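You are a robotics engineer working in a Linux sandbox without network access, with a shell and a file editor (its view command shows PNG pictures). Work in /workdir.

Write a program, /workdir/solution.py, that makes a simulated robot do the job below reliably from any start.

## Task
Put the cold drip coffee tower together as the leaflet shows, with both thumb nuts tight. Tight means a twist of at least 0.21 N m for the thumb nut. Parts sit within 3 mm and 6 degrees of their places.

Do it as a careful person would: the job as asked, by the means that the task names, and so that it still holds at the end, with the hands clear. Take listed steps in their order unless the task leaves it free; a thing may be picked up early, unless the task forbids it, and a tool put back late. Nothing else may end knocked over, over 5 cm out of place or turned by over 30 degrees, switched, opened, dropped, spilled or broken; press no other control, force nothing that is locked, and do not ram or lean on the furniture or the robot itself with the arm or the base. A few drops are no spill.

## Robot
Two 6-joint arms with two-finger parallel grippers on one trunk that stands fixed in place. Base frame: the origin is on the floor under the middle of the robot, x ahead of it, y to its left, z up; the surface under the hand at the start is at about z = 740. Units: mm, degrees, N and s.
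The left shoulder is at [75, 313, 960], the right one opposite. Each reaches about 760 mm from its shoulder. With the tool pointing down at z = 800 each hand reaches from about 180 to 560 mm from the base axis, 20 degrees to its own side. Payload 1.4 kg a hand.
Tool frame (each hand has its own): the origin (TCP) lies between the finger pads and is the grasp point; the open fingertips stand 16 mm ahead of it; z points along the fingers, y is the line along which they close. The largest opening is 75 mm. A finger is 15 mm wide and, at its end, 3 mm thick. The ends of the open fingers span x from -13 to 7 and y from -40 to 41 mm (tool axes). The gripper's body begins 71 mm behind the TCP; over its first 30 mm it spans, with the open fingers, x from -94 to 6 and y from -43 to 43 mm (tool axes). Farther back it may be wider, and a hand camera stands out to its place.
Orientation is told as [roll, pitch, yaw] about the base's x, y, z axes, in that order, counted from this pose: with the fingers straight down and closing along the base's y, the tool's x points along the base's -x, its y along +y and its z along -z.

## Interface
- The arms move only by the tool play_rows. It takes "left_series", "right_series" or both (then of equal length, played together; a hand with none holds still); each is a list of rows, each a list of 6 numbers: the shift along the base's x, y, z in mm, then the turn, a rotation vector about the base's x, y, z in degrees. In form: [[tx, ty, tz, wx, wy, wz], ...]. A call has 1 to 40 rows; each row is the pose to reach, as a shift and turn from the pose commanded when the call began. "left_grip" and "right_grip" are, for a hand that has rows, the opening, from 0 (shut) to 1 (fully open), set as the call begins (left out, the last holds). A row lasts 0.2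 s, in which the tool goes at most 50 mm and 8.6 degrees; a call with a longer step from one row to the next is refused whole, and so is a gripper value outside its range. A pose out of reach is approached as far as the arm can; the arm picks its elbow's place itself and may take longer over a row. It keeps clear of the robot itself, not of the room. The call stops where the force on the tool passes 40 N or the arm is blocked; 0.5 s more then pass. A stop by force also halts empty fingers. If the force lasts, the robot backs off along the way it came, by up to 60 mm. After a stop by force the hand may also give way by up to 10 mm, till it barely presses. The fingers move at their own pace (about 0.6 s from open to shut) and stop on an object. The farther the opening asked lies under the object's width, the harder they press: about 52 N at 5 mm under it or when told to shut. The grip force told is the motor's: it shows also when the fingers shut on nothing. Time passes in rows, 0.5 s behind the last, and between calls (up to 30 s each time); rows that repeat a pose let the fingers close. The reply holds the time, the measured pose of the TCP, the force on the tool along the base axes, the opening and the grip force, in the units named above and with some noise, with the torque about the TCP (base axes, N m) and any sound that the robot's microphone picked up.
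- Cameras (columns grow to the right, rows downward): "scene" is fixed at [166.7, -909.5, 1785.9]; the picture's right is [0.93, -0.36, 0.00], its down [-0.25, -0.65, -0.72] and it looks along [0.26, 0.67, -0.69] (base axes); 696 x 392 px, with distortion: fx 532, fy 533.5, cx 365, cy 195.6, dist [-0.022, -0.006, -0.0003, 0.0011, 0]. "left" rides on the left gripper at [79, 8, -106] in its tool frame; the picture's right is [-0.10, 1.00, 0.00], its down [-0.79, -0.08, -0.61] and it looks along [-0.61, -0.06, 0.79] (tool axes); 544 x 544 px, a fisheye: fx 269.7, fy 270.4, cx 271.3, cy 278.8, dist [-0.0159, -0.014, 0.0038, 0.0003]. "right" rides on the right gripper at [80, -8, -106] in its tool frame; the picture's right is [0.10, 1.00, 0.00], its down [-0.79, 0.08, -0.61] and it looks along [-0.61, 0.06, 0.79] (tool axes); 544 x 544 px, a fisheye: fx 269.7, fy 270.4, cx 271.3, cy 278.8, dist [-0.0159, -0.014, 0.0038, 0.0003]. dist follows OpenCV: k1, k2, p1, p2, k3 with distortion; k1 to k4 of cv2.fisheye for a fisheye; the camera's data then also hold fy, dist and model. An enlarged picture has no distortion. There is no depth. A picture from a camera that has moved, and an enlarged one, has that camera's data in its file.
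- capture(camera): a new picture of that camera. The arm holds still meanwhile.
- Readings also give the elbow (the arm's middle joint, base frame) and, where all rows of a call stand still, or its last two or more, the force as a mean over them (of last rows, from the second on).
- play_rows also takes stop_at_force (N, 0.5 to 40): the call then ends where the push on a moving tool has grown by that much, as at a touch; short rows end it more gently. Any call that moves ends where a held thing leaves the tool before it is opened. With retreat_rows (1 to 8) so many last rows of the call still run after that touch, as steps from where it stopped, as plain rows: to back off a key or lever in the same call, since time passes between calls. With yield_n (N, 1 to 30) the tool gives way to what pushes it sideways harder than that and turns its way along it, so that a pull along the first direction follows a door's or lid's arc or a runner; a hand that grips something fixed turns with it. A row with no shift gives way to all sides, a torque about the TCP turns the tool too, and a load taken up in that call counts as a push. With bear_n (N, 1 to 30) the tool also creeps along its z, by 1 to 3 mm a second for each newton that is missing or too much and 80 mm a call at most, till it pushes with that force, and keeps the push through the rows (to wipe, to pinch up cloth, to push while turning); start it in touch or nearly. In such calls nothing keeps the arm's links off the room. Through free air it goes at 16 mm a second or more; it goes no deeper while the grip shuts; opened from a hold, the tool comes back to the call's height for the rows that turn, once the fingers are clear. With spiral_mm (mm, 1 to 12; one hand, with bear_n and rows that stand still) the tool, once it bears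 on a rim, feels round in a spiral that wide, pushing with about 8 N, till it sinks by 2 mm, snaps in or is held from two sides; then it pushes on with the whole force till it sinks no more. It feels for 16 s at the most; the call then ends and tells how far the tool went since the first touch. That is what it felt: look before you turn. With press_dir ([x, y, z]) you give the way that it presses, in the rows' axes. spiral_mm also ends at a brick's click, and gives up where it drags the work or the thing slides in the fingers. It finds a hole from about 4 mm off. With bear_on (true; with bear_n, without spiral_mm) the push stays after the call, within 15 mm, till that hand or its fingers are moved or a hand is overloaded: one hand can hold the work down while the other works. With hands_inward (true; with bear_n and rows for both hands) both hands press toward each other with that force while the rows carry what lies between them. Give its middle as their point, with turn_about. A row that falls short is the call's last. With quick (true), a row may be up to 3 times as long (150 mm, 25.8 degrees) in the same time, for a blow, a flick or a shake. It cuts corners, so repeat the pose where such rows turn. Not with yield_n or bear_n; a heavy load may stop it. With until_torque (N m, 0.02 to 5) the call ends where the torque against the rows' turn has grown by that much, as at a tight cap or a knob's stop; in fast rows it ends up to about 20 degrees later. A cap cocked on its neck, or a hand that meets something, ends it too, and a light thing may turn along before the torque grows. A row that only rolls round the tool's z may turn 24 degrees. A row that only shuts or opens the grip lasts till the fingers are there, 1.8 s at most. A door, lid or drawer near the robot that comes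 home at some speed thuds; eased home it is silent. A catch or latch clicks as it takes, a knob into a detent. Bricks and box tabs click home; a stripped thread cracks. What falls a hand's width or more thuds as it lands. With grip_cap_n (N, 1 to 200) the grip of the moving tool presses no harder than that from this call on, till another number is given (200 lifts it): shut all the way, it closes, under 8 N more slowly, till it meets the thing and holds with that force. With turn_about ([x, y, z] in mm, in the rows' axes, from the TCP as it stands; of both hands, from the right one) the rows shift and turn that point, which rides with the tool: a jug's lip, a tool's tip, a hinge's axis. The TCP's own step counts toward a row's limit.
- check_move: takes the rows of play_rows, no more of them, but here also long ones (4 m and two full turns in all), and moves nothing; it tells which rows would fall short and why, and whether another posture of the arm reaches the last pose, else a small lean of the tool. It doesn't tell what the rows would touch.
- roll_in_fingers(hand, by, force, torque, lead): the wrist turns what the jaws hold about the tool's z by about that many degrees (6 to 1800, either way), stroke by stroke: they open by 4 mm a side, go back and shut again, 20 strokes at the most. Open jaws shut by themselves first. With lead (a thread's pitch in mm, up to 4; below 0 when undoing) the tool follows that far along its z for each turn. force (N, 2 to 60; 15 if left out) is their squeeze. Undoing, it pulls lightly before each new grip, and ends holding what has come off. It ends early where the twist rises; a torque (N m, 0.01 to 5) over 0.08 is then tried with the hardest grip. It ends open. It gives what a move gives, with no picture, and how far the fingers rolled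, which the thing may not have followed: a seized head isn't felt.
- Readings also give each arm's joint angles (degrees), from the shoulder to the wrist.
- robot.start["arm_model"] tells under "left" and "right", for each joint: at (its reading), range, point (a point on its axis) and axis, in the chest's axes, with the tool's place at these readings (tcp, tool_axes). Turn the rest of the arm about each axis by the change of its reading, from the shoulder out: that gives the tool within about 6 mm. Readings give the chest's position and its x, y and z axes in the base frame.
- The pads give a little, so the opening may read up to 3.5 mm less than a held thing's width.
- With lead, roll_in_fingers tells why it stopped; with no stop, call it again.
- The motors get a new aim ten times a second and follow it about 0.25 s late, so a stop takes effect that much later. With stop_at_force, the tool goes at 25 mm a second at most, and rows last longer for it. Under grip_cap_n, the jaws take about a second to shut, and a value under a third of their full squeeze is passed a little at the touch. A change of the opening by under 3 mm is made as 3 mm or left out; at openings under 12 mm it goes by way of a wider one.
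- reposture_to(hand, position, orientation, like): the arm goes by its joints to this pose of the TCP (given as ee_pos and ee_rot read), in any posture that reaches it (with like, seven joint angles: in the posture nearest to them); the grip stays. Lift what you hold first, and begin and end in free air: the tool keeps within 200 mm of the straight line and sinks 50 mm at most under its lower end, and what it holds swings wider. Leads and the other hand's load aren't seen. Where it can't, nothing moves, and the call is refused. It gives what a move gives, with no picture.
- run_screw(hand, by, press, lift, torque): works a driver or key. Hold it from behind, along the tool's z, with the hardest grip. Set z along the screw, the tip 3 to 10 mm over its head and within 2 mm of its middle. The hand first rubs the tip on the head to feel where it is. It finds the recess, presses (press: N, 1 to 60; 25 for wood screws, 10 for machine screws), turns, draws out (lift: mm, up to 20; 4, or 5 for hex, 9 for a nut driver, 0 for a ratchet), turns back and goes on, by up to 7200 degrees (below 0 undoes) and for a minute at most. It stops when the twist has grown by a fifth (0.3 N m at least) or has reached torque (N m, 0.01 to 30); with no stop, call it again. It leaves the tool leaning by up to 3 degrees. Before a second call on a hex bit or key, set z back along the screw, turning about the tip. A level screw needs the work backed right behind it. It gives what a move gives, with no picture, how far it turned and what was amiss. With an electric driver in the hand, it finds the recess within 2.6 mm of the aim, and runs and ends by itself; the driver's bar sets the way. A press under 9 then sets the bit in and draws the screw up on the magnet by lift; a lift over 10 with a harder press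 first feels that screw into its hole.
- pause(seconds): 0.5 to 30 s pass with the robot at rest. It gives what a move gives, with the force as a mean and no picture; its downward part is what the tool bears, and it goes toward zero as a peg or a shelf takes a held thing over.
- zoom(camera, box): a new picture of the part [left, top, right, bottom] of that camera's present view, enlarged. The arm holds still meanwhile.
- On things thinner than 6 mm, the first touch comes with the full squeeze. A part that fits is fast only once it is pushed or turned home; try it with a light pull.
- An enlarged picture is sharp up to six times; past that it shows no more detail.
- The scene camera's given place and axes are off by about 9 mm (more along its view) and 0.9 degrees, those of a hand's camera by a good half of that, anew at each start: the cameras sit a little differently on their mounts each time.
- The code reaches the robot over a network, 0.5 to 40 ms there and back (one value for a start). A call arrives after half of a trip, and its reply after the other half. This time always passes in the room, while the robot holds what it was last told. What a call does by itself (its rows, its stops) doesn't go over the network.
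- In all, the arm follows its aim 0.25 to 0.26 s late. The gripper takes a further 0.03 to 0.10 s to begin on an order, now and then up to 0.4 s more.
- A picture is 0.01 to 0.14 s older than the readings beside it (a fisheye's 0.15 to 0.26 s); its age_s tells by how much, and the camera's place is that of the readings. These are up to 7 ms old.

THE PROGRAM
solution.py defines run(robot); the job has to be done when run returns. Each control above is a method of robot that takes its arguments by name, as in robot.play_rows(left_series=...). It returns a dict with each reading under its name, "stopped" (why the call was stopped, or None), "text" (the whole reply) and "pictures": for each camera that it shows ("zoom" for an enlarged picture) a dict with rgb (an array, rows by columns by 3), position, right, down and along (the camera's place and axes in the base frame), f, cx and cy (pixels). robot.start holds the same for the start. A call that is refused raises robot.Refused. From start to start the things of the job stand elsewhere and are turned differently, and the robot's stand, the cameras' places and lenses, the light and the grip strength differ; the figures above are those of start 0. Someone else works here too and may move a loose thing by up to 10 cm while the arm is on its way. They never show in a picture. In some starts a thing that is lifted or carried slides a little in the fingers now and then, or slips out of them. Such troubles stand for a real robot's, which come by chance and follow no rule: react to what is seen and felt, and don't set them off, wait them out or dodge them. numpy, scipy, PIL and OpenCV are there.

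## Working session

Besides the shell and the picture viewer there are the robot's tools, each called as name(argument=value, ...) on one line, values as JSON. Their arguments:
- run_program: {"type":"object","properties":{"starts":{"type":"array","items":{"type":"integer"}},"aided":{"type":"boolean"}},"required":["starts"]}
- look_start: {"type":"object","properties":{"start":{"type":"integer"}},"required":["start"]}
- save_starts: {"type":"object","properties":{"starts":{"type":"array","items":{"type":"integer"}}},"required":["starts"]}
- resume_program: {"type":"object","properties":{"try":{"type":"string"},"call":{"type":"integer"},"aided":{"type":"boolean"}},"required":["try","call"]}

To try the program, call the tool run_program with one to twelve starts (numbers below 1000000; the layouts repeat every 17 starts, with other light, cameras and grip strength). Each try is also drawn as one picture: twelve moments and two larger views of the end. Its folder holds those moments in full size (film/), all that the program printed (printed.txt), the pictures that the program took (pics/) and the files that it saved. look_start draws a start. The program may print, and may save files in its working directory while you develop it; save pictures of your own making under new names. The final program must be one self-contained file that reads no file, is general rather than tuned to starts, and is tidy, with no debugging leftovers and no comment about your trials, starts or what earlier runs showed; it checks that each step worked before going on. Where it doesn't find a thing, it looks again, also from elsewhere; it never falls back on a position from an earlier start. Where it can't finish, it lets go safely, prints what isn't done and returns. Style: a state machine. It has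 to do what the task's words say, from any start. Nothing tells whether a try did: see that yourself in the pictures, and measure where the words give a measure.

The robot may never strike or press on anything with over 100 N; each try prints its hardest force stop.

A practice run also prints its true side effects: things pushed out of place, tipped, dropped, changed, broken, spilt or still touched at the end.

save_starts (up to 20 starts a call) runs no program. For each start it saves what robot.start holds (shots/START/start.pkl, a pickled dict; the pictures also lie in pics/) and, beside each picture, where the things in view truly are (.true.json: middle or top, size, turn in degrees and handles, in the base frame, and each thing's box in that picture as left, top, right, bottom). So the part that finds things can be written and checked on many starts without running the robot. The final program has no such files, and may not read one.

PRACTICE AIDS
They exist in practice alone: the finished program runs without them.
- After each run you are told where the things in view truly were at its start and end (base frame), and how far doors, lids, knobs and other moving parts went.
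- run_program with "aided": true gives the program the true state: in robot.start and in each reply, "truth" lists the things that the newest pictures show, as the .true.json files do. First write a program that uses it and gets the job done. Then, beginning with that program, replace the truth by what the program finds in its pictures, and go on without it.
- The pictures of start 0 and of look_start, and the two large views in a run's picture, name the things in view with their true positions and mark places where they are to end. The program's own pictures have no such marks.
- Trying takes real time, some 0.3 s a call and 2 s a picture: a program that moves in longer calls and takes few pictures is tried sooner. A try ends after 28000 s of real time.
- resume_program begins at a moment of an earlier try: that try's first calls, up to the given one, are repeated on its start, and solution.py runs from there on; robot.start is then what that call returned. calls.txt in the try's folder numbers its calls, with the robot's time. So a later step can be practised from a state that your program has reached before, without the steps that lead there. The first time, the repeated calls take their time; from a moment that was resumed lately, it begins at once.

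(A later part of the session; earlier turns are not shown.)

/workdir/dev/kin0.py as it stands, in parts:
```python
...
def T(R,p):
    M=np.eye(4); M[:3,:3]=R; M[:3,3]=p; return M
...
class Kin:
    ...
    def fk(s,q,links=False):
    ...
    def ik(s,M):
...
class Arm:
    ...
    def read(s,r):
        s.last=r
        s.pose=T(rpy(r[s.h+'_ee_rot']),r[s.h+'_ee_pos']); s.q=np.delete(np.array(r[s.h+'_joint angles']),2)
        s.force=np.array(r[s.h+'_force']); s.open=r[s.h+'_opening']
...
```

```bash
cd /workdir && cat > src/10_geometry.py <<'EOF'
import cv2
import numpy as np
from scipy.spatial.transform import Rotation

cv2.setNumThreads(1)

# ----------------------------------------------------------------------------------------------
# Rigid motions. Lengths are mm, angles degrees, poses 4 x 4 matrices (or stacks of them).
# ----------------------------------------------------------------------------------------------

EX, EY, UP = np.eye(3)


def norm(v):
    return np.sqrt(np.sum(np.square(v), axis=-1))


def unit(v):
    return v / np.maximum(norm(v), 1e-9)[..., None]


def dot(a, b):
    return np.sum(a * b, axis=-1)


def turn(vector):
    """The rotation matrix of a rotation vector."""
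    vector = np.radians(np.asarray(vector, float))
    return Rotation.from_rotvec(vector.reshape(-1, 3)).as_matrix().reshape(vector.shape + (3,))


def turn_vector(matrix):
    flat = Rotation.from_matrix(matrix.reshape(-1, 3, 3)).as_rotvec()
    return np.degrees(flat).reshape(matrix.shape[:-1])


def turn_onto(a, b):
    """The shortest rotation that takes direction a to direction b."""
    axis = np.cross(a, b)
    angle = np.degrees(np.arctan2(norm(axis), dot(a, b)))
    axis = np.where(norm(axis)[..., None] > 1e-9, axis, np.cross(a, [0.6, 0.8, 1e-3]))
    return turn(unit(axis) * angle[..., None])


def angle_between(a, b):
    return np.degrees(np.arctan2(norm(np.cross(a, b)), dot(a, b)))


def pose(rotation=np.eye(3), place=(0.0, 0.0, 0.0)):
    rotation, place = np.asarray(rotation, float), np.asarray(place, float)
    result = np.zeros(np.broadcast_shapes(rotation.shape[:-2], place.shape[:-1]) + (4, 4))
    result[..., :3, :3], result[..., :3, 3], result[..., 3, 3] = rotation, place, 1.0
    return result


def shift(x, y=None, z=None):
    return pose(place=x if y is None else np.stack(np.broadcast_arrays(x, y, z), -1))


def spin(angle, axis=UP):
    return pose(turn(np.multiply.outer(angle, axis)))


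def inverse(p):
    back = np.swapaxes(p[..., :3, :3], -1, -2)
    return pose(back, -(back @ p[..., :3, 3:])[..., 0])


def apply(p, points):
    """Points (n, 3) or one point, moved by a pose or by each of a stack of poses."""
    points = np.asarray(points, float)
    if points.ndim == 1:
        return p[..., :3, :3] @ points + p[..., :3, 3]
    return points @ np.swapaxes(p[..., :3, :3], -1, -2) + p[..., None, :3, 3]


def nudged(p, step, about=(0.0, 0.0, 0.0)):
    """p shifted by step[:3] and turned by step[3:] about its own point `about`."""
    step = np.asarray(step, float)
    rotation = turn(step[..., 3:]) @ p[..., :3, :3]
    return pose(rotation, apply(p, about) + step[..., :3] - rotation @ np.asarray(about, float))


def difference(p, q, about=(0.0, 0.0, 0.0)):
    """The step by which nudged() takes q to p."""
    rotation = p[..., :3, :3] @ np.swapaxes(q[..., :3, :3], -1, -2)
    return np.concatenate([apply(p, about) - apply(q, about), turn_vector(rotation)], -1)


def blend(p, q, share):
    return nudged(p, np.multiply.outer(share, difference(q, p)))


def heading(v):
    return np.degrees(np.arctan2(v[..., 1], v[..., 0]))


def wrapped(angle, period=360.0):
    return (angle + period / 2) % period - period / 2
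EOF
cat > dev/v0.py <<'EOF'
import sys,pickle,json
exec(open('/workdir/src/10_geometry.py').read())
from PIL import Image
np.set_printoptions(precision=2,suppress=True,linewidth=200)

class Picture:
    def __init__(s,d):
        s.rgb=np.asarray(d['rgb']); s.f=np.array([d['f'],d.get('fy',d['f'])]); s.c=np.array([d['cx'],d['cy']])
        s.model=d.get('model'); s.dist=d.get('dist')
        R=np.stack([d['right'],d['down'],d['along']],1); u,_,vt=np.linalg.svd(R)
        s.told=pose(u@vt,d['position']); s.size=np.array(s.rgb.shape[1::-1]); s._l={}; s._t={}
    def project(s,c):
        if s.model=='fisheye':
            r=np.hypot(c[...,0],c[...,1]); th=np.arctan2(r,c[...,2]); k=s.dist; t=th*th
            u=c[...,:2]*(th*(1+t*(k[0]+t*(k[1]+t*(k[2]+t*k[3]))))/np.maximum(r,1e-9))[...,None]
        else:
            u=c[...,:2]/np.maximum(c[...,2:],1e-3)
            if s.dist is not None:
                k=s.dist; x,y=u[...,0],u[...,1]; r2=np.minimum(x*x+y*y,2); g=1+r2*(k[0]+r2*(k[1]+r2*k[4]))
                u=np.stack([x*g+2*k[2]*x*y+k[3]*(r2+2*x*x),y*g+k[2]*(r2+2*y*y)+2*k[3]*x*y],-1)
        return u*s.f+s.c
    def ray(s,uv):
        u=(np.asarray(uv,float)-s.c)/s.f
        if s.model=='fisheye':
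            td=norm(u); th=td.copy(); k=s.dist
            for _ in range(6):
                t=th*th; th=td/(1+t*(k[0]+t*(k[1]+t*(k[2]+t*k[3]))))
            return np.concatenate([unit(u)*np.sin(th)[...,None],np.cos(th)[...,None]],-1)
        c=np.concatenate([u,np.ones(u.shape[:-1]+(1,))],-1)
        if s.dist is not None:
            for _ in range(4): c[...,:2]+=(uv-s.project(c))/s.f
        return unit(c)
    def inside(s,uv,m=2):
        ok=np.all((uv>=m)&(uv<=s.size-1-m),-1)
        if s.model=='fisheye': ok&=norm(uv-s.c)<283-m
        return ok
    def smooth(s,sig):
        if sig not in s._l: s._l[sig]=cv2.GaussianBlur(s.rgb.astype(np.float32),(0,0),sig)
        return s._l[sig]
    def tensor(s,sig):
        if sig not in s._t:
            g=np.log(s.smooth(sig)+25); gx=cv2.Sobel(g,cv2.CV_32F,1,0)/8; gy=cv2.Sobel(g,cv2.CV_32F,0,1)/8
            a=(gx*gx-gy*gy).sum(2); b=(2*gx*gy).sum(2); m=np.sqrt(np.hypot(a,b))*sig
            k=m/(m+0.06)/np.maximum(np.hypot(a,b),1e-12)
            s._t[sig]=np.stack([a*k,b*k],-1)
        return s._t[sig]

class Shape:
    def __init__(s):
        s.rows=[]; s.tubes=[]; s.boxes=[]; s.names=[]
    def add(s,name,c,t,n1,n2,rho,w,wc):
        n=len(c); b=lambda v:np.broadcast_to(v,(n,3)); o=np.ones((n,1))
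        s.rows.append(np.hstack([c,b(t),b(n1),b(n2),o*rho,o*w,o*wc,o*len(s.names)])); s.names.append(name)
    def ring(s,r,z,a1,a2,rho=0.,w=1.,wc=1.,at=(0,0),n=None):
        n=n or int(np.clip(r*2.4,16,56)); a=np.arange(n)*2*np.pi/n; e=np.stack([np.cos(a),np.sin(a),0*a],1)
        n1,n2=[e*np.cos(np.radians(x))+UP*np.sin(np.radians(x)) for x in (a1,a2)]
        c=e*r+[*at,z]-rho*(n1+n2)/(1+dot(n1,n2))[:,None]
        s.add(f'ring r{r} z{z}',c,np.cross(UP,e),n1,n2,rho,w,wc)
    def wall(s,r,z0,z1,w=1.,at=(0,0),step=3.):
        n=max(2,int((z1-z0)/step)); z=z0+(np.arange(n)+.5)*(z1-z0)/n; c=np.c_[np.tile(at,(n,1)),z]
        for sg in (1,-1): s.add(f'wall r{r} z{z0}-{z1}',c,UP*sg,np.zeros(3),np.zeros(3),r,w,0)
    def line(s,p,q,n1,n2,rho,w=1.,wc=1.,step=5.):
        p,q,n1,n2=[np.array(v,float) for v in (p,q,n1,n2)]; n=max(2,int(norm(q-p)/step))
        c=p+np.outer((np.arange(n)+.5)/n,q-p)-rho*(n1+n2)/(1+n1@n2)
        s.add(f'line {p}-{q}',c,unit(q-p),n1,n2,rho,w,wc)
    def box(s,lx,ly,z0,z1,rho,wb=.3,wc=.3):
        s.boxes.append(([-lx,-ly,z0],[lx,ly,z1]))
        cs=np.array([[lx,ly],[-lx,ly],[-lx,-ly],[lx,-ly]]); ns=[EY,-EX,-EY,EX]
        for i in range(4):
            a,b=cs[i],cs[(i+1)%4]; d=unit(b-a)*2
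            s.line([*(a+d),z1],[*(b-d),z1],ns[i],UP,rho,1,wc); s.line([*(a+d),z0],[*(b-d),z0],ns[i],-UP,rho,wb,wb*wc)
            s.line([*b,z0+2],[*b,z1-2],ns[i],ns[(i+1)%4],rho,1,wc,3)
    def tube(s,ri,ro,z0,z1,at=(0,0)): s.tubes.append((*at,ri,ro,z0,z1))
    def done(s,mid):
        R=np.vstack(s.rows); s.c,s.t,s.n1,s.n2=R[:,0:3],R[:,3:6],R[:,6:9],R[:,9:12]; s.rho,s.w,s.wc,s.id=R[:,12:].T; s.mid=np.array(mid,float); return s
    def hides(s,P,V):
        D=V-P; L=norm(D); D=D/L[:,None]; D=np.where(np.abs(D)<1e-9,1e-9,D); h=np.zeros(len(P),bool)
        def slab(p,d,a,b):
            x,y=(a-p)/d,(b-p)/d; return np.minimum(x,y),np.maximum(x,y)
        def cyl(p,r):
            A=dot(D[:,:2],D[:,:2]); B=dot(p,D[:,:2]); q=np.sqrt(np.maximum(B*B-A*(dot(p,p)-r*r),0)); return (-B-q)/A,(-B+q)/A
        e=.35
        for x,y,ri,ro,z0,z1 in s.tubes:
            p=P[:,:2]-[x,y]; a,b=slab(P[:,2],D[:,2],z0+e,z1-e); c,d=cyl(p,ro-e); a=np.maximum(np.maximum(a,c),1); b=np.minimum(np.minimum(b,d),L)
            ln=np.maximum(b-a,0)
            if ri>0: c,d=cyl(p,ri+e); ln-=np.maximum(np.minimum(b,d)-np.maximum(a,c),0)
            h|=ln>.2
        for lo,hi in s.boxes:
            a,b=slab(P,D,np.array(lo)+1,np.array(hi)-1); h|=np.minimum(b.min(1),L)-np.maximum(a.max(1),1)>.2
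        return h
    def outline(s,V):
        v=V-s.c; f1,f2=dot(v,s.n1)>0,dot(v,s.n2)>0; mid=s.n1+s.n2; wall=norm(mid)==0
        m=unit(np.cross(s.t,v)); m*=np.where(dot(m,mid)<0,-1,1)[:,None]
        vp=v-s.t*dot(v,s.t)[:,None]; sb=np.minimum(s.rho/norm(vp),1)[:,None]
        crease=f1&f2
        P=s.c+s.rho[:,None]*np.where(crease[:,None],unit(mid),m*np.sqrt(1-sb*sb)+unit(vp)*sb)
        w=np.where(crease,s.wc,s.w)*(f1|f2|wall); i=np.flatnonzero(w>0); i=i[~s.hides(P[i],V)]
        return P[i],s.t[i],m[i],w[i],i,crease[i]

def sample(img,uv):
    sh=uv.shape[:-1]; m=uv.reshape(sh[0],-1,2).astype(np.float32)
    return cv2.remap(img,m,None,cv2.INTER_LINEAR,borderMode=cv2.BORDER_REPLICATE).reshape(sh+(-1,))

def find_edges(pic,C,Tn,M,reach,K=3):
    """C points, Tn tangents, M outward normals in camera axes; reach in px"""
    u=pic.project(C); t=unit(pic.project(C+Tn*.1)-u); n=np.stack([-t[:,1],t[:,0]],1)
    n*=np.where(dot(pic.project(C+M*.1)-u,n)<0,-1,1)[:,None]
    step=max(1.,reach/14); sig=.7 if step<1.5 else 1.5 if step<3 else 3.
    k=np.arange(-int(reach/step)-3,int(reach/step)+4)*step
    g=u[:,None,None]+n[:,None,None]*k[None,:,None,None]+t[:,None,None]*(np.array([-1.5,0,1.5])*step)[None,None,:,None]
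    pr=sample(pic.smooth(sig),g).mean(2)
    d=norm(pr[:,2:]-pr[:,:-2]); lv=(pr[:,2:]+pr[:,:-2]).mean(2)/2+30
    a,b,c=d[:,:-2],d[:,1:-1],d[:,2:]; pk=(b>=a)&(b>c)&pic.inside(g[:,2:-2,1])
    st=np.where(pk,b/lv[:,1:-1],0); o=np.argsort(-st,1)[:,:K]; tk=lambda x:np.take_along_axis(x,o,1)
    off=k[2:-2][o]+step*tk(.5*(a-c)/np.minimum(a-2*b+c,-1e-6)).clip(-.5,.5)
    return u,n,off,tk(st)

def fit(shape,X,pics,reaches,prior=None,hidden=None,info=False):
    """X object->camera. reaches in mm at the object."""
    for reach in reaches:
        V=inverse(X)[:3,3]; P,t,m,w,idx,cr=shape.outline(V); C=apply(X,P)
        todo=np.ones(len(P),bool) if hidden is None else ~hidden(C); rows=[]
        for pic in sorted(pics,key=lambda p:-p.f[0]):
            i=np.flatnonzero(todo&pic.inside(pic.project(C),4)&(C[:,2]>10)); todo[i]=False
            if len(i)==0: continue
            Ci,Ti,Mi=C[i],t[i]@X[:3,:3].T,m[i]@X[:3,:3].T
            sc=np.median(norm(pic.project(Ci+Mi*.1)-pic.project(Ci)))*10
            u,n,off,st=find_edges(pic,Ci,Ti,Mi,max(reach*sc,2.5))
            G=np.stack([dot(pic.project(Ci+e*.1)-u,n)*10 for e in np.eye(3)],1)
            J=np.hstack([G,np.cross(Ci-apply(X,shape.mid),G)*np.pi/180]); px=norm(G)[:,None]
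            rows.append((J/px,off/px,st,w[i],np.hypot(.35/px[:,0],.12),np.maximum(reach,2.5/px[:,0]),idx[i],cr[i]))
        if not rows: return X,0,None
        J,off,st,w,sg,rc,idx,cr=[np.concatenate(v) for v in zip(*rows)]
        q=st/(st+.12)*np.sqrt(st/np.maximum(st.max(1,keepdims=True),1e-6)); d=np.zeros(6)
        if prior is None: Hp=np.eye(6)*1e-3; dp=np.zeros(6)
        else: Hp=prior[1]; dp=difference(prior[0],X,shape.mid)
        for s in (.6,.45,.3,.22,.15,.15):
            sd=np.maximum(rc*s,sg*1.3)[:,None]; r=off-(J@d)[:,None]
            a=q/(1+(r/sd)**2/2)**2; a*=(a==a.max(1,keepdims=True))
            W=a.sum(1)*w/sg**2; rr=(a*r).sum(1)/np.maximum(a.sum(1),1e-9)
            H=(J*W[:,None]).T@J+Hp
            d+=np.linalg.solve(H+np.eye(6)*1e-2,J.T@(W*rr)+Hp@(dp-d))
        X=nudged(X,d,shape.mid)
    good=(st/(st+.06)*np.exp(-.5*(r/(sg[:,None]*2))**2)).max(1)
    return X,(good*w).sum()/w.sum(),dict(H=H,r=rr,a=a.sum(1),idx=idx,cr=cr,n=w.sum(),sg=sg)

def score(pic,X,steps,shape,sig,hidden=None,about=None):
    V=inverse(X)[:3,3]; P,t,m,w,_,_=shape.outline(V)
    ok=pic.inside(pic.project(apply(X,P)))
    if hidden is not None: ok&=~hidden(apply(X,P))
    k=np.flatnonzero(ok); k=k[::max(1,len(k)//120)]; P,t,w=P[k],t[k],w[k]
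    Xs=nudged(X,steps,shape.mid if about is None else about)
    u=pic.project(apply(Xs,P)); d=unit(pic.project(apply(Xs,P+t*.1))-u)
    g=sample(pic.tensor(sig),u); v=-(g[...,0]*(d[...,0]**2-d[...,1]**2)+g[...,1]*2*d[...,0]*d[...,1])*pic.inside(u)
    return Xs,v@w/w.sum()

def draw(pic,items,scale=1):
    im=cv2.resize(pic.rgb,None,fx=scale,fy=scale,interpolation=cv2.INTER_CUBIC)
    for shape,X in items:
        P,t,m,w,_,cr=shape.outline(inverse(X)[:3,3]); u=(pic.project(apply(X,P))+.5)*scale-.5
        for p,c in zip(u,cr):
            if np.abs(p).max()<5000: cv2.circle(im,(int(p[0]*16),int(p[1]*16)),14,(255,0,255) if c else (0,255,0),-1,cv2.LINE_AA,4)
    return im

def base_shape(h=20,rx=70,rr=4,ri=29.5,ro=34,rh=6):
    s=Shape(); s.box(100,55,0,h,2.)
    for x in (-rx,rx):
        s.wall(rr,h+3,216,1,(x,0),6); s.tube(0,rr,h,226,(x,0)); s.ring(3.3,226,0,90,2.,2,0,(x,0),8)
    s.ring(ro,h+rh,0,90,0,.5,.5); s.ring(ri,h+rh,90,180,0,.5,.5); s.tube(ri,ro,h,h+rh)
    return s.done([0,0,60])
def grip_hidden(pic):
    def f(C):
        u=pic.project(C); x,y=u[:,0],u[:,1]
        return (y>400)|((y>232)&(x<220)&(x>195-(y-232)*.85))|((y>232)&(x>330)&(x<360+(y-232)*.85))
    return f
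EOF
cat > dev/t.py <<'EOF'
exec(open('dev/v0.py').read())
import time
B=base_shape(); out={}
for run in ['004_start13','004_start30','004_start4']:
    D=pickle.load(open(f'runs/{run}/log.pkl','rb')); t=[t for t in D['truth'] if t['name']=='dripper base'][0]
    Xb=shift([*t['centre'][:2],740])@spin(t['yaw']); ims=[]; res=[]
    for e in D['log']:
        p=Picture(e['pics'][0]); X=inverse(p.told)@Xb; hid=grip_hidden(p); t0=time.time()
        g=np.array([[0,0,0,a,b,c] for a in np.arange(-9,9.1,.75) for b in np.arange(-9,9.1,.75) for c in (-6,-3,0,3,6)])
        Xs,sc=score(p,X,g,B,2.,hid,about=inverse(X)[:3,3])
        best=max((fit(B,Xs[i],[p],[12,8,5,3,2],hidden=hid) for i in np.argsort(-sc)[:4]),key=lambda r:r[1])
        X=best[0]; cam=Xb@inverse(X); d=difference(cam,p.told); res.append((X,best[1],best[2]['H']))
        if len(res)%10==1: print(run,e['hand'],round(best[1],2),d,round(time.time()-t0,2)); ims.append(draw(p,[(B,X)])[::-1,::-1])
    out[run]=res; print(np.array([r[1] for r in res]))
    if run=='004_start13': Image.fromarray(np.vstack([np.hstack(ims[:3]),np.hstack(ims[3:6])])).save('dev/m.png')
pickle.dump(out,open('dev/basefits.pkl','wb'))
EOF
python3 dev/t.py
```

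```text
004_start13 left 0.59 [  3.99  19.62 -16.51   3.89   0.25  -1.07] 0.24
004_start13 left 0.64 [-8.18  5.26 -0.42  1.77  1.82  1.31] 0.22
004_start13 left 0.67 [-0.72  4.34 16.49  2.85  2.66  0.38] 0.2
004_start13 right 0.68 [-18.27  10.86  13.49  -0.7   -1.    -2.85] 0.19
004_start13 right 0.62 [-14.4    8.99  10.06  -0.37  -0.22  -2.82] 0.21
004_start13 right 0.7 [-8.91 -1.38 11.99 -1.22 -1.24 -1.29] 0.2
[0.59 0.69 0.66 0.63 0.71 0.66 0.63 0.6  0.66 0.73 0.64 0.7  0.69 0.65 0.64 0.64 0.66 0.61 0.66 0.62 0.67 0.67 0.64 0.67 0.67 0.69 0.72 0.63 0.64 0.62 0.68 0.6  0.65 0.65 0.67 0.62 0.64 0.64 0.66
 0.66 0.62 0.69 0.69 0.66 0.64 0.65 0.69 0.69 0.65 0.66 0.7  0.63 0.65 0.66 0.68 0.68 0.73 0.74 0.69 0.65]
004_start30 left 0.65 [ 7.24 -0.12  3.04 -1.9   2.1   0.  ] 0.22
004_start30 left 0.6 [ 4.99 -5.81  2.19 -1.64  2.24  0.24] 0.18
004_start30 left 0.62 [ 5.71 -4.3   1.29  0.74  2.86  0.54] 0.16
004_start30 right 0.61 [-5.39 11.81 -0.2   0.22 -1.64 -0.65] 0.15
004_start30 right 0.66 [-2.9  -2.07  5.09 -0.63 -1.64  0.33] 0.17
004_start30 right 0.64 [-4.45 13.23  7.81 -0.23 -1.16 -1.11] 0.19
[0.65 0.56 0.56 0.6  0.61 0.59 0.62 0.6  0.57 0.61 0.6  0.67 0.59 0.62 0.58 0.57 0.57 0.6  0.55 0.57 0.62 0.62 0.56 0.61 0.56 0.54 0.6  0.58 0.62 0.65 0.61 0.62 0.59 0.63 0.67 0.68 0.64 0.62 0.7
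 0.61 0.66 0.71 0.63 0.65 0.63 0.61 0.63 0.64 0.58 0.66 0.64 0.67 0.62 0.65 0.58 0.66 0.69 0.68 0.65 0.64]
004_start4 left 0.74 [-2.19  9.63 13.54 -2.39  0.23  1.01] 0.17
004_start4 left 0.7 [ 2.67  9.37  2.79 -2.42  0.06  1.07] 0.16
004_start4 left 0.64 [ 2.49 -0.33 -7.65 -3.5   0.14 -0.49] 0.17
004_start4 right 0.61 [  9.06 -14.05  -6.88   1.8    7.2    1.36] 0.18
004_start4 right 0.68 [  1.58 -17.22   3.13   1.37   6.78  -3.17] 0.16
004_start4 right 0.6 [29.85 -9.04 -3.62  5.34  4.59 -0.43] 0.19
[0.74 0.62 0.72 0.71 0.65 0.72 0.68 0.66 0.65 0.81 0.7  0.74 0.63 0.72 0.67 0.67 0.72 0.64 0.76 0.68 0.64 0.65 0.69 0.73 0.7  0.71 0.57 0.75 0.67 0.68 0.61 0.59 0.6  0.64 0.62 0.56 0.63 0.63 0.66
 0.63 0.68 0.64 0.64 0.63 0.63 0.66 0.61 0.61 0.6  0.64 0.6  0.59 0.63 0.67 0.66 0.6  0.64 0.59 0.63 0.67]
```

View /workdir/dev/m.png

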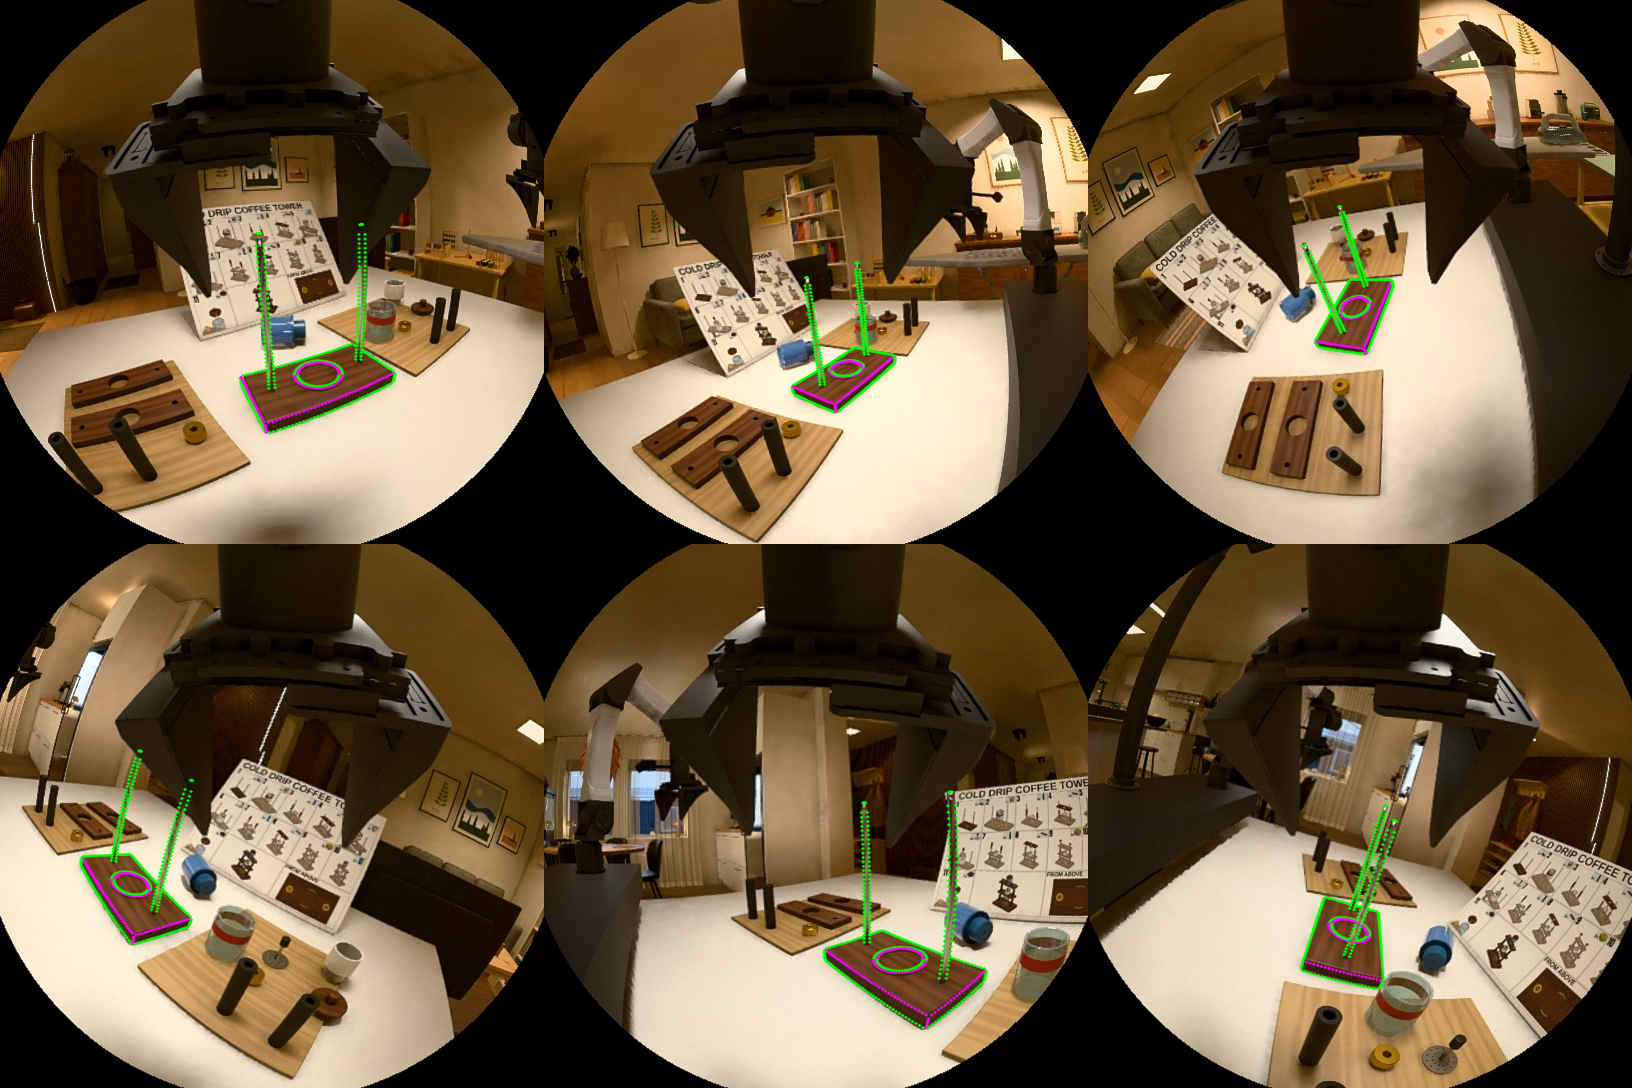

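```bash
cd /workdir && cat >> dev/v0.py <<'EOF'

def tune(make,params,obs,free,iters=4,reaches=(2,1.2),verbose=True):
    """obs: list of [X,pics,hidden]; joint Gauss-Newton on the shape's dimensions"""
    params=dict(params)
    for it in range(iters):
        S=make(**params); Ss=[make(**{**params,k:params[k]+.01}) for k in free]
        A=np.zeros((len(free),)*2); b=np.zeros(len(free)); qs=[]
        for o in obs:
            X,q,inf=fit(S,o[0],o[1],reaches,hidden=o[2]); o[0]=X; qs.append(q)
            if inf is None: continue
            V=inverse(X)[:3,3]; P,t,m,w,idx,cr=S.outline(V); pos={j:k for k,j in enumerate(idx)}
            keep=np.array([j in pos for j in inf['idx']]); k=np.array([pos[j] for j in inf['idx'][keep]])
            cols=[]
            for s2 in Ss:
                if len(s2.c)!=len(S.c): cols.append(np.zeros(len(k))); continue
                cols.append((dot(s2.c-S.c,np.eye(3)[0]*0+1)*0)[idx[k]]+dot((s2.c-S.c)[idx[k]],m[k])*100+(s2.rho-S.rho)[idx[k]]*100*(~cr[k]))
            Js=np.stack(cols,1); Jp=np.hstack([m[k],np.cross(P[k]-S.mid,m[k])/57]); W=(inf['a']/inf['sg']**2)[keep]*w[k]; r=inf['r'][keep]
            Hpp=(Jp*W[:,None]).T@Jp+np.eye(6)*1e-3; Hsp=(Js*W[:,None]).T@Jp
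            A+=(Js*W[:,None]).T@Js-Hsp@np.linalg.solve(Hpp,Hsp.T); b+=Js.T@(W*r)-Hsp@np.linalg.solve(Hpp,Jp.T@(W*r))
        d=np.linalg.solve(A+np.eye(len(free)),b)
        for k,v in zip(free,d): params[k]=round(params[k]+float(np.clip(1.3*v,-1,1)),2)
        if verbose and it in (0,iters-1): print(round(np.mean(qs),3),params)
    return params
EOF
cat > dev/t.py <<'EOF'
exec(open('dev/v0.py').read())
F=pickle.load(open('dev/basefits.pkl','rb')); obs=[]
for run in F:
    D=pickle.load(open(f'runs/{run}/log.pkl','rb'))
    for e,f in zip(D['log'],F[run]):
        p=Picture(e['pics'][0]); obs.append([f[0],[p],grip_hidden(p)])
P=tune(base_shape,dict(h=20.1,rx=70,rr=4,ri=29.5,ro=34.1,rh=6),obs[::2],['h','rx','rr','ri','ro','rh'],8,(3,2))
EOF
time python3 dev/t.py
```

```text
0.643 {'h': 20.46, 'rx': 71.0, 'rr': 3.88, 'ri': 30.14, 'ro': 33.74, 'rh': 6.01}
0.725 {'h': 21.08, 'rx': 72.43, 'rr': 3.84, 'ri': 31.76, 'ro': 31.84, 'rh': 5.26}
real	0m7.165s
user	0m6.686s
sys	0m0.585s
```

```bash
cd /workdir && cat > dev/t.py <<'EOF'
exec(open('dev/v0.py').read())
F=pickle.load(open('dev/basefits.pkl','rb')); obs=[]
for run in F:
    D=pickle.load(open(f'runs/{run}/log.pkl','rb'))
    for e,f in zip(D['log'],F[run]):
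        p=Picture(e['pics'][0]); obs.append([f[0],[p],grip_hidden(p)])
P=tune(base_shape,dict(h=22,rx=74,rr=4,ri=29,ro=34.1,rh=6),obs[::2],['h','rx','rr'],10,(3,2))
L=pickle.load(open('runs/003_start13/log.pkl','rb'))
pics=[Picture(p) for t,p in L[-4:]]
B=base_shape(**P); p=pics[0]; X=inverse(p.told)@shift(470,-62,740)@spin(83); hid=grip_hidden(p)
g=np.array([[0,0,0,a,b,c] for a in np.arange(-9,9.1,.75) for b in np.arange(-9,9.1,.75) for c in (-6,-3,0,3,6)])
Xs,sc=score(p,X,g,B,2.,hid,about=inverse(X)[:3,3])
X=max((fit(B,Xs[i],[p],[12,8,5,3,2],hidden=hid) for i in np.argsort(-sc)[:4]),key=lambda r:r[1])[0]
o=[[X,pics,hid]]
P=tune(base_shape,P,o,['h','rx','rr','ri','ro','rh'],10,(3,2,1))
B=base_shape(**P)
Image.fromarray(np.hstack([draw(p,[(B,o[0][0])])[::-1,::-1] for p in pics[2:]])).save('dev/m.png')
EOF
time python3 dev/t.py
```

```text
0.675 {'h': 21.94, 'rx': 73.3, 'rr': 3.91, 'ri': 29, 'ro': 34.1, 'rh': 6}
0.694 {'h': 21.57, 'rx': 72.68, 'rr': 3.86, 'ri': 29, 'ro': 34.1, 'rh': 6}
0.542 {'h': 21.48, 'rx': 72.7, 'rr': 4.0, 'ri': 29.0, 'ro': 34.12, 'rh': 6.21}
0.578 {'h': 21.08, 'rx': 72.8, 'rr': 4.01, 'ri': 29.31, 'ro': 34.33, 'rh': 6.9}
real	0m8.845s
user	0m8.407s
sys	0m0.541s
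```

View /workdir/dev/m.png

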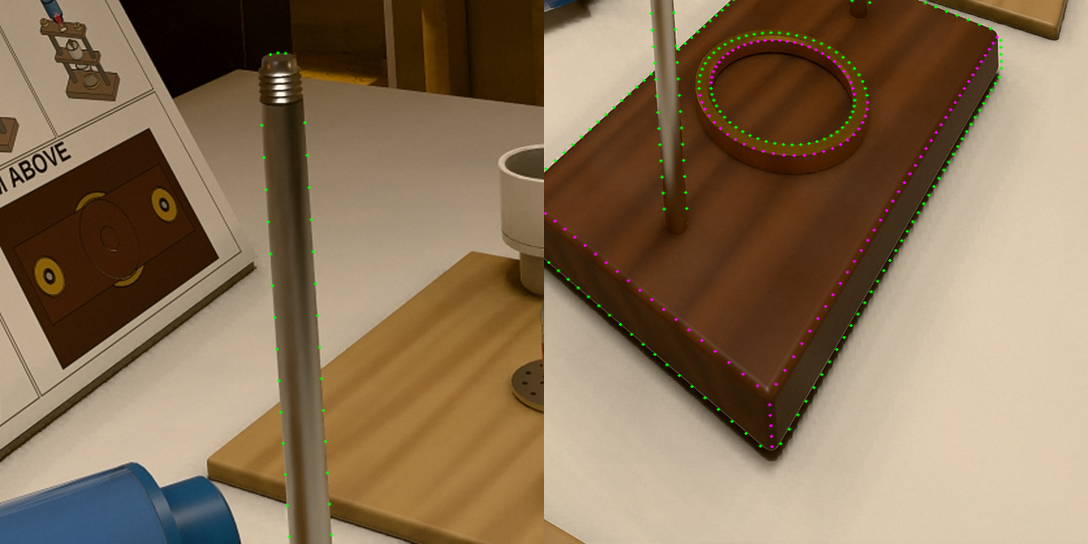

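```bash
cd /workdir && cat >> dev/v0.py <<'EOF'

def shelf_shape(rx=72.,rs=4.6,rc=19.,rho=1.,lx=90.,h=12.):
    s=Shape(); s.box(lx,28,0,h,rho,.15,.5)
    for x,r,n in ((-rx,rs,16),(rx,rs,16),(0,rc,40)):
        s.ring(r,h,90,180,0,1,.7,(x,0),n)
    return s.done([0,0,6])
def sleeve_shape(ri=4.6,rc=5.8,rho=.6,h=86.):
    s=Shape(); s.wall(10,2,84,1,step=2.5); s.ring(10,h,0,90,rho,1,.3,n=28); s.ring(10,0,-90,0,rho,.5,.3,n=28); s.ring(ri,h-1,135,180,0,.3,.3,n=16); s.ring(rc,h,90,135,0,.3,.3,n=16); s.tube(ri,10,0,86)
    return s.done([0,0,43])
def nut_shape(ri=3.6,rc=4.8,ch=1.5):
    s=Shape(); s.wall(14,2,14,1,step=2); s.tube(0,14,1.5,14.5); s.tube(4,12.4,0,16)
    s.ring(14,16-ch,0,45,0,1,.5,n=36); s.ring(14-ch,16,45,90,0,1,.5,n=36); s.ring(14,ch,-45,0,0,1,.5,n=36); s.ring(14-ch,0,-90,-45,0,1,.5,n=36)
    s.ring(ri,16-1,135,180,0,.5,.5,n=16); s.ring(rc,16,90,135,0,.5,.5,n=16)
    return s.done([0,0,8])
def cup_shape(ro=26.,h=56.,ri=23.,rs=18.,zs=20.,zf=24.,rho=.6):
    s=Shape(); s.wall(ro,22,54,1); s.wall(rs,2,18,1); s.tube(ri,ro,zs,h); s.tube(0,ro,zs,zf); s.tube(0,rs,0,zs)
    s.ring(ro,h,0,90,rho,1,.6,n=56); s.ring(ri,h,90,180,rho,1,.6,n=56); s.ring(ro,zs,-90,0,rho,1,.6,n=56); s.ring(rs,0,-90,0,rho,.6,.6,n=40); s.ring(ro,zf,-1,1,0,0,.5,n=56)
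    return s.done([0,0,h/2])
def carafe_shape(ri=25.,b0=40.,b1=52.,rb=28.3):
    s=Shape(); s.wall(28,2,38,1); s.wall(28,55,65,1); s.wall(rb,42,52,1); s.tube(ri,28,0,66); s.tube(0,28,0,3)
    s.ring(28,66,0,90,.5,1,.6,n=56); s.ring(ri,66,90,180,.5,.6,.6,n=56); s.ring(28,0,-90,0,.5,.5,.5,n=56); s.ring(rb,b0,-1,1,0,0,1.5,n=56); s.ring(rb,b1,-1,1,0,0,1.5,n=56)
    return s.done([0,0,33])
def sieve_shape(td=2.5,rs=2.5,rk=6.,zk=33.,rho=2.):
    s=Shape(); s.ring(22,td,0,90,0,1,.6,n=56); s.ring(22,0,-90,0,0,.6,.6,n=56); s.tube(0,22,0,td); s.wall(rs,4,30,1,step=2); s.tube(0,rs,td,zk)
    s.wall(rk,35,46,2,step=1.5); s.ring(rk,48,0,90,rho,2,0,n=20); s.ring(rk,zk,-90,0,rho,2,0,n=20); s.tube(0,rk,zk,48)
    return s.done([0,0,20])
def lid_shape(rp=24.,zp=6.,zd=13.,rk=8.,rho=2.,rhok=3.):
    s=Shape(); s.ring(29,zd,0,90,rho,1,.2,n=56); s.ring(29,zp,-90,0,rho,1,.2,n=56); s.wall(29,9,11,1,step=1); s.tube(0,28.5,zp,zd); s.ring(rp,0,-90,0,.5,.5,.5,n=48); s.tube(0,rp,0,zp); s.wall(rp,1,5,1,step=2)
    s.wall(rk,15,28,1,step=1.5); s.ring(rk,31,0,90,rhok,1,0,n=24); s.tube(0,rk-.5,zd,30.5); s.ring(rk,zd,-1,1,0,0,.5,n=24)
    return s.done([0,0,13])
SH={'dripper shelf':shelf_shape,'pillar sleeve':sleeve_shape,'thumb nut':nut_shape,'filter cup':cup_shape,'small carafe':carafe_shape,'coffee sieve':sieve_shape,'knobbed lid':lid_shape,
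    'dripper tank':lambda **k:cup_shape(**{**dict(ro=28.,h=82.,ri=25.,rs=18.,zs=20.,zf=24.),**k})}
EOF
cat > dev/t.py <<'EOF'
exec(open('dev/v0.py').read())
F=pickle.load(open('dev/basefits.pkl','rb')); OBS={}; B=base_shape(21,72.5,4,29.3,34.3,7)
for run in F:
    D=pickle.load(open(f'runs/{run}/log.pkl','rb')); t=[t for t in D['truth'] if t['name']=='dripper base'][0]
    Xb=shift([*t['centre'][:2],740])@spin(t['yaw'])
    for ie,(e,f) in enumerate(zip(D['log'],F[run])):
        if len(e['pics'])<2: continue
        p=Picture(e['pics'][0]); hid=grip_hidden(p); W=fit(B,f[0],[p],(3,2),hidden=hid)[0]@inverse(Xb)
        for iz,z in enumerate(e['pics'][1:]):
            z=Picture(z)
            for t in D['truth']:
                if t['name'] not in SH or t['tilt']: continue
                S=SH[t['name']](); X=W@shift([*t['centre'][:2],t['foot_top_z'][0]])@spin(t['yaw'])
                C=apply(X,S.c)
                if z.inside(z.project(C)).mean()<.95 or z.f[0]/norm(X[:3,3])<1.4: continue
                g=np.array([[a,b,0,0,0,0] for a in np.arange(-8,8.1,.5) for b in np.arange(-8,8.1,.5)])
                Xs,sc=score(z,X,g,S,2.,hid)
                X,q,_=max((fit(S,Xs[i],[z],[3,2,1.5,1],hidden=hid,prior=(Xs[i],np.diag([.03,.03,.03,.5,.5,.5]))) for i in np.argsort(-sc)[:3]),key=lambda r:r[1])
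                OBS.setdefault(t['name'],[]).append((run,ie,iz+1,X,q))
pickle.dump(OBS,open('dev/obs.pkl','wb'))
for k,v in OBS.items(): print(k,len(v),np.array([x[4] for x in v]))
EOF
time python3 dev/t.py
```

```text
pillar sleeve 26 [0.85 0.57 0.86 0.62 0.86 0.58 0.64 0.85 0.85 0.87 0.88 0.84 0.87 0.83 0.78 0.81 0.84 0.81 0.87 0.9  0.89 0.9  0.91 0.91 0.9  0.92]
thumb nut 12 [0.35 0.34 0.48 0.53 0.56 0.53 0.54 0.49 0.36 0.33 0.51 0.53]
dripper shelf 2 [0.87 0.84]
small carafe 5 [0.64 0.56 0.63 0.64 0.6 ]
coffee sieve 6 [0.56 0.6  0.5  0.57 0.61 0.56]
knobbed lid 1 [0.62]
real	0m3.738s
user	0m3.654s
sys	0m0.228s
```

```bash
cd /workdir && cat > dev/reg.py <<'EOF'
exec(open('dev/v0.py').read())
import sys; sys.path.insert(0,'dev'); import kin0
from scipy.optimize import least_squares
def axes(k,q):
    M,(S,E,P,W)=k.fk(q,True); ax=[]
    for j in range(6):
        d=np.zeros(6); d[j]=.01; ax.append(unit(turn_vector(k.fk(q+d)[:3,:3]@M[:3,:3].T)))
    pts=[k.m,S,E,P,W,W]; com=[((S+E)/2,1.4,1),((E+P)/2,.9,2),((P+W)/2,.45,3),(W,.38,4),(W+M[:3,2]*85,.8,5)]
    tau=np.array([sum(np.cross((c-pts[j])/1000,-UP*9.81*m)@ax[j] for c,m,i in com if i>=j) for j in range(6)])
    return M,tau
def load():
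    F=pickle.load(open('dev/basefits.pkl','rb')); B=base_shape(21,72.5,4,29.3,34.3,7); out={}
    for run in F:
        D=pickle.load(open(f'runs/{run}/log.pkl','rb')); t=[t for t in D['truth'] if t['name']=='dripper base'][0]
        Xb=shift([*t['centre'][:2],740])@spin(t['yaw'])
        for e,f in zip(D['log'],F[run]):
            p=Picture(e['pics'][0]); X,q,inf=fit(B,f[0],[p],(4,3,2,2),hidden=grip_hidden(p)); k=kin0.Kin(e['hand']); qq=k.ik(e['pose']); M,tau=axes(k,qq)
            out.setdefault((run,e['hand']),[]).append(dict(X=X,H=inf['H'],q=qq,tau=tau,mount=inverse(M)@p.told,dir=np.sign(e['qcmd']-e['q0']),err=e['qcmd']-qq,Xb=Xb,k=k))
    return out
if __name__=='__main__':
  O=load(); mid=np.array([0,0,60.])
  for key,obs in O.items():
    for name,use in [('offs',[0]),('offs+tau',[0,1]),('offs+tau+sign',[0,1,2]),('offs+tau+dir',[0,1,3]),('offs+tau+gain',[0,1,4]),('all',[0,1,2,3,4])]:
        def res(x,raw=False):
            c=np.zeros((5,6)); c[use]=x[9:].reshape(-1,6); R=[]
            for o in obs:
                dq=c[0]+c[1]*o['tau']+c[2]*np.tanh(o['tau']/.05)+c[3]*o['dir']+c[4]*(o['q']-[0,20,100,30,90,0])/50
                cam=o['k'].fk(o['q']+dq)@nudged(o['mount'],x[:6]); d=difference(inverse(cam)@nudged(o['Xb'],[x[6],x[7],0,0,0,x[8]]),o['X'],mid)
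                R.append(d if raw else d/[.4,.4,1,.2,.2,.2])
            return np.array(R) if raw else np.r_[np.concatenate(R),x[:6]/[4,4,4,.5,.5,.5],x[6:9]/.4,x[9:]/3]
        s=least_squares(res,np.zeros(9+6*len(use)),loss='soft_l1',max_nfev=12); print(key[0][4:],key[1],name,res(s.x,True).std(0))
    print(s.x[:9]); print(s.x[9:].reshape(-1,6))
    E=np.array([o['err']*o['dir'] for o in obs]); print('lag',E.mean(0),E.std(0))
EOF
time python3 dev/reg.py
```

```text
start13 left offs [1.92 2.15 2.4  0.53 0.33 0.24]
start13 left offs+tau [3.21 2.78 2.82 0.45 0.3  0.31]
start13 left offs+tau+sign [3.06 2.49 2.74 0.4  0.34 0.29]
start13 left offs+tau+dir [2.45 2.99 3.62 0.46 0.32 0.73]
start13 left offs+tau+gain [2.52 3.48 2.7  0.46 0.32 0.55]
start13 left all [2.11 4.5  3.53 0.51 0.39 0.85]
[ 0.01  0.16 -0.14 -0.76 -0.12  0.16 -0.06 -0.17  0.64]
[[-0.98  0.02 -0.05  0.43  0.18 -0.51]
 [-0.    0.06  0.21  0.47 -0.12  0.  ]
 [ 0.   -0.03 -0.05  0.46  0.01  0.  ]
 [-0.4  -0.02 -0.08 -0.11 -0.18 -0.27]
 [-0.17 -0.07 -0.11  0.17  0.16 -0.06]]
lag [0.15 0.18 0.27 0.21 0.17 0.19] [0.27 0.32 0.28 0.38 0.27 0.36]
start13 right offs [1.21 1.4  2.56 0.37 0.3  0.26]
start13 right offs+tau [1.44 1.48 2.17 0.34 0.27 0.26]
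start13 right offs+tau+sign [1.35 1.48 2.48 0.35 0.3  0.25]
start13 right offs+tau+dir [1.66 1.28 2.46 0.42 0.29 0.31]
start13 right offs+tau+gain [1.45 1.45 2.32 0.4  0.37 0.23]
start13 right all [1.12 1.1  2.43 0.43 0.31 0.26]
[ 2.18  1.36 -3.86  0.61 -0.15 -1.21  1.77  0.73  0.46]
[[-0.34 -0.65  0.08  0.06 -0.36  1.51]
 [-0.    0.13 -0.08  0.26  1.05 -0.  ]
 [ 0.   -0.65  0.08 -0.09  0.27  0.  ]
 [-0.14 -0.17 -0.12 -0.12 -0.1  -0.15]
 [ 0.48  0.7   0.45 -0.05  0.53  0.21]]
lag [0.18 0.13 0.14 0.14 0.21 0.19] [0.17 0.22 0.2  0.26 0.21 0.23]
start30 left offs [2.16 2.57 5.08 0.71 0.47 0.32]
start30 left offs+tau [4.65 4.51 5.73 0.81 0.41 0.96]
start30 left offs+tau+sign [1.91 2.58 5.08 0.7  0.45 0.33]
start30 left offs+tau+dir [1.52 2.97 4.8  0.66 0.48 0.4 ]
start30 left offs+tau+gain [3.46 4.1  5.   0.73 0.61 0.9 ]
start30 left all [1.93 3.93 4.73 0.65 0.44 0.37]
[-0.35  0.24  0.02 -0.43 -0.67  0.26 -0.28 -0.    1.21]
[[-0.69  0.63 -0.04  1.37  0.26 -0.84]
 [-0.    0.16 -0.23  0.61 -0.37 -0.  ]
 [ 0.    0.47 -0.04  0.31 -0.12 -0.  ]
 [-0.25 -0.16 -0.11  0.04 -0.14 -0.21]
 [-0.56 -0.85  0.49  0.7   0.43 -0.77]]
lag [0.19 0.17 0.26 0.11 0.26 0.1 ] [0.16 0.2  0.27 0.29 0.15 0.26]
start30 right offs [1.41 1.62 2.72 0.53 0.27 0.25]
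start30 right offs+tau [1.48 1.6  2.69 0.48 0.25 0.25]
start30 right offs+tau+sign [1.3  1.66 2.76 0.49 0.24 0.25]
start30 right offs+tau+dir [1.31 1.48 2.54 0.47 0.23 0.22]
start30 right offs+tau+gain [1.33 1.52 2.61 0.48 0.25 0.25]
start30 right all [1.25 1.51 3.19 0.46 0.26 0.28]
[ 0.86  0.6  -0.79 -0.2  -0.41 -0.79  0.83  0.39  0.34]
[[-0.25 -0.71 -0.29 -0.36 -0.22  0.37]
 [-0.    0.14  0.08  0.13 -0.08 -0.  ]
 [ 0.   -0.71 -0.29  0.08  0.22  0.  ]
 [-0.15 -0.07 -0.06 -0.07 -0.04 -0.2 ]
 [ 0.58  0.6   0.56  0.02  0.12  0.2 ]]
lag [0.12 0.17 0.25 0.18 0.24 0.31] [0.16 0.2  0.24 0.29 0.18 0.2 ]
start4 left offs [0.93 2.06 2.79 0.39 0.28 0.18]
start4 left offs+tau [1.45 2.14 2.35 0.43 0.26 0.19]
start4 left offs+tau+sign [1.47 2.08 2.39 0.4  0.26 0.19]
start4 left offs+tau+dir [1.05 1.73 2.52 0.5  0.26 0.26]
start4 left offs+tau+gain [1.36 2.62 2.44 0.42 0.3  0.19]
start4 left all [1.01 1.96 2.72 0.47 0.28 0.29]
[ 0.34  0.34 -0.45 -0.57 -0.36 -1.43  0.29 -0.41  0.84]
[[-1.47 -0.52 -0.03  0.21 -2.77  0.78]
 [-0.    0.01  0.12  0.32  0.17 -0.  ]
 [ 0.   -0.52 -0.03 -0.07  0.21  0.  ]
 [-0.16  0.14  0.12  0.01 -0.17 -0.01]
 [ 0.36  0.6   0.1  -0.31  0.01  0.16]]
lag [0.18 0.23 0.28 0.21 0.26 0.21] [0.14 0.2  0.21 0.23 0.19 0.17]
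start4 right offs [2.34 1.71 2.1  0.5  0.42 0.25]
start4 right offs+tau [2.6  1.74 2.26 0.45 0.41 0.23]
start4 right offs+tau+sign [4.43 3.34 4.03 0.48 0.57 0.52]
start4 right offs+tau+dir [3.37 3.75 4.36 0.52 0.52 0.45]
start4 right offs+tau+gain [2.72 2.74 2.61 0.46 0.4  0.27]
start4 right all [4.7  3.29 2.81 0.56 0.47 0.53]
[-0.07 -0.04 -0.23 -0.12 -0.99  1.32  0.02  0.13  0.16]
[[-1.02 -0.   -0.02  0.83 -1.27  1.24]
 [-0.    0.03  0.21  0.65 -0.32  0.  ]
 [-0.   -0.   -0.02  0.61 -0.26  0.  ]
 [-0.23 -0.45 -0.11 -0.28 -0.06 -0.37]
 [-0.01 -0.01 -0.29  0.37  0.63 -0.92]]
lag [0.16 0.22 0.24 0.12 0.18 0.15] [0.14 0.19 0.26 0.3  0.15 0.2 ]
real	1m0.505s
user	0m59.995s
sys	0m0.412s
```

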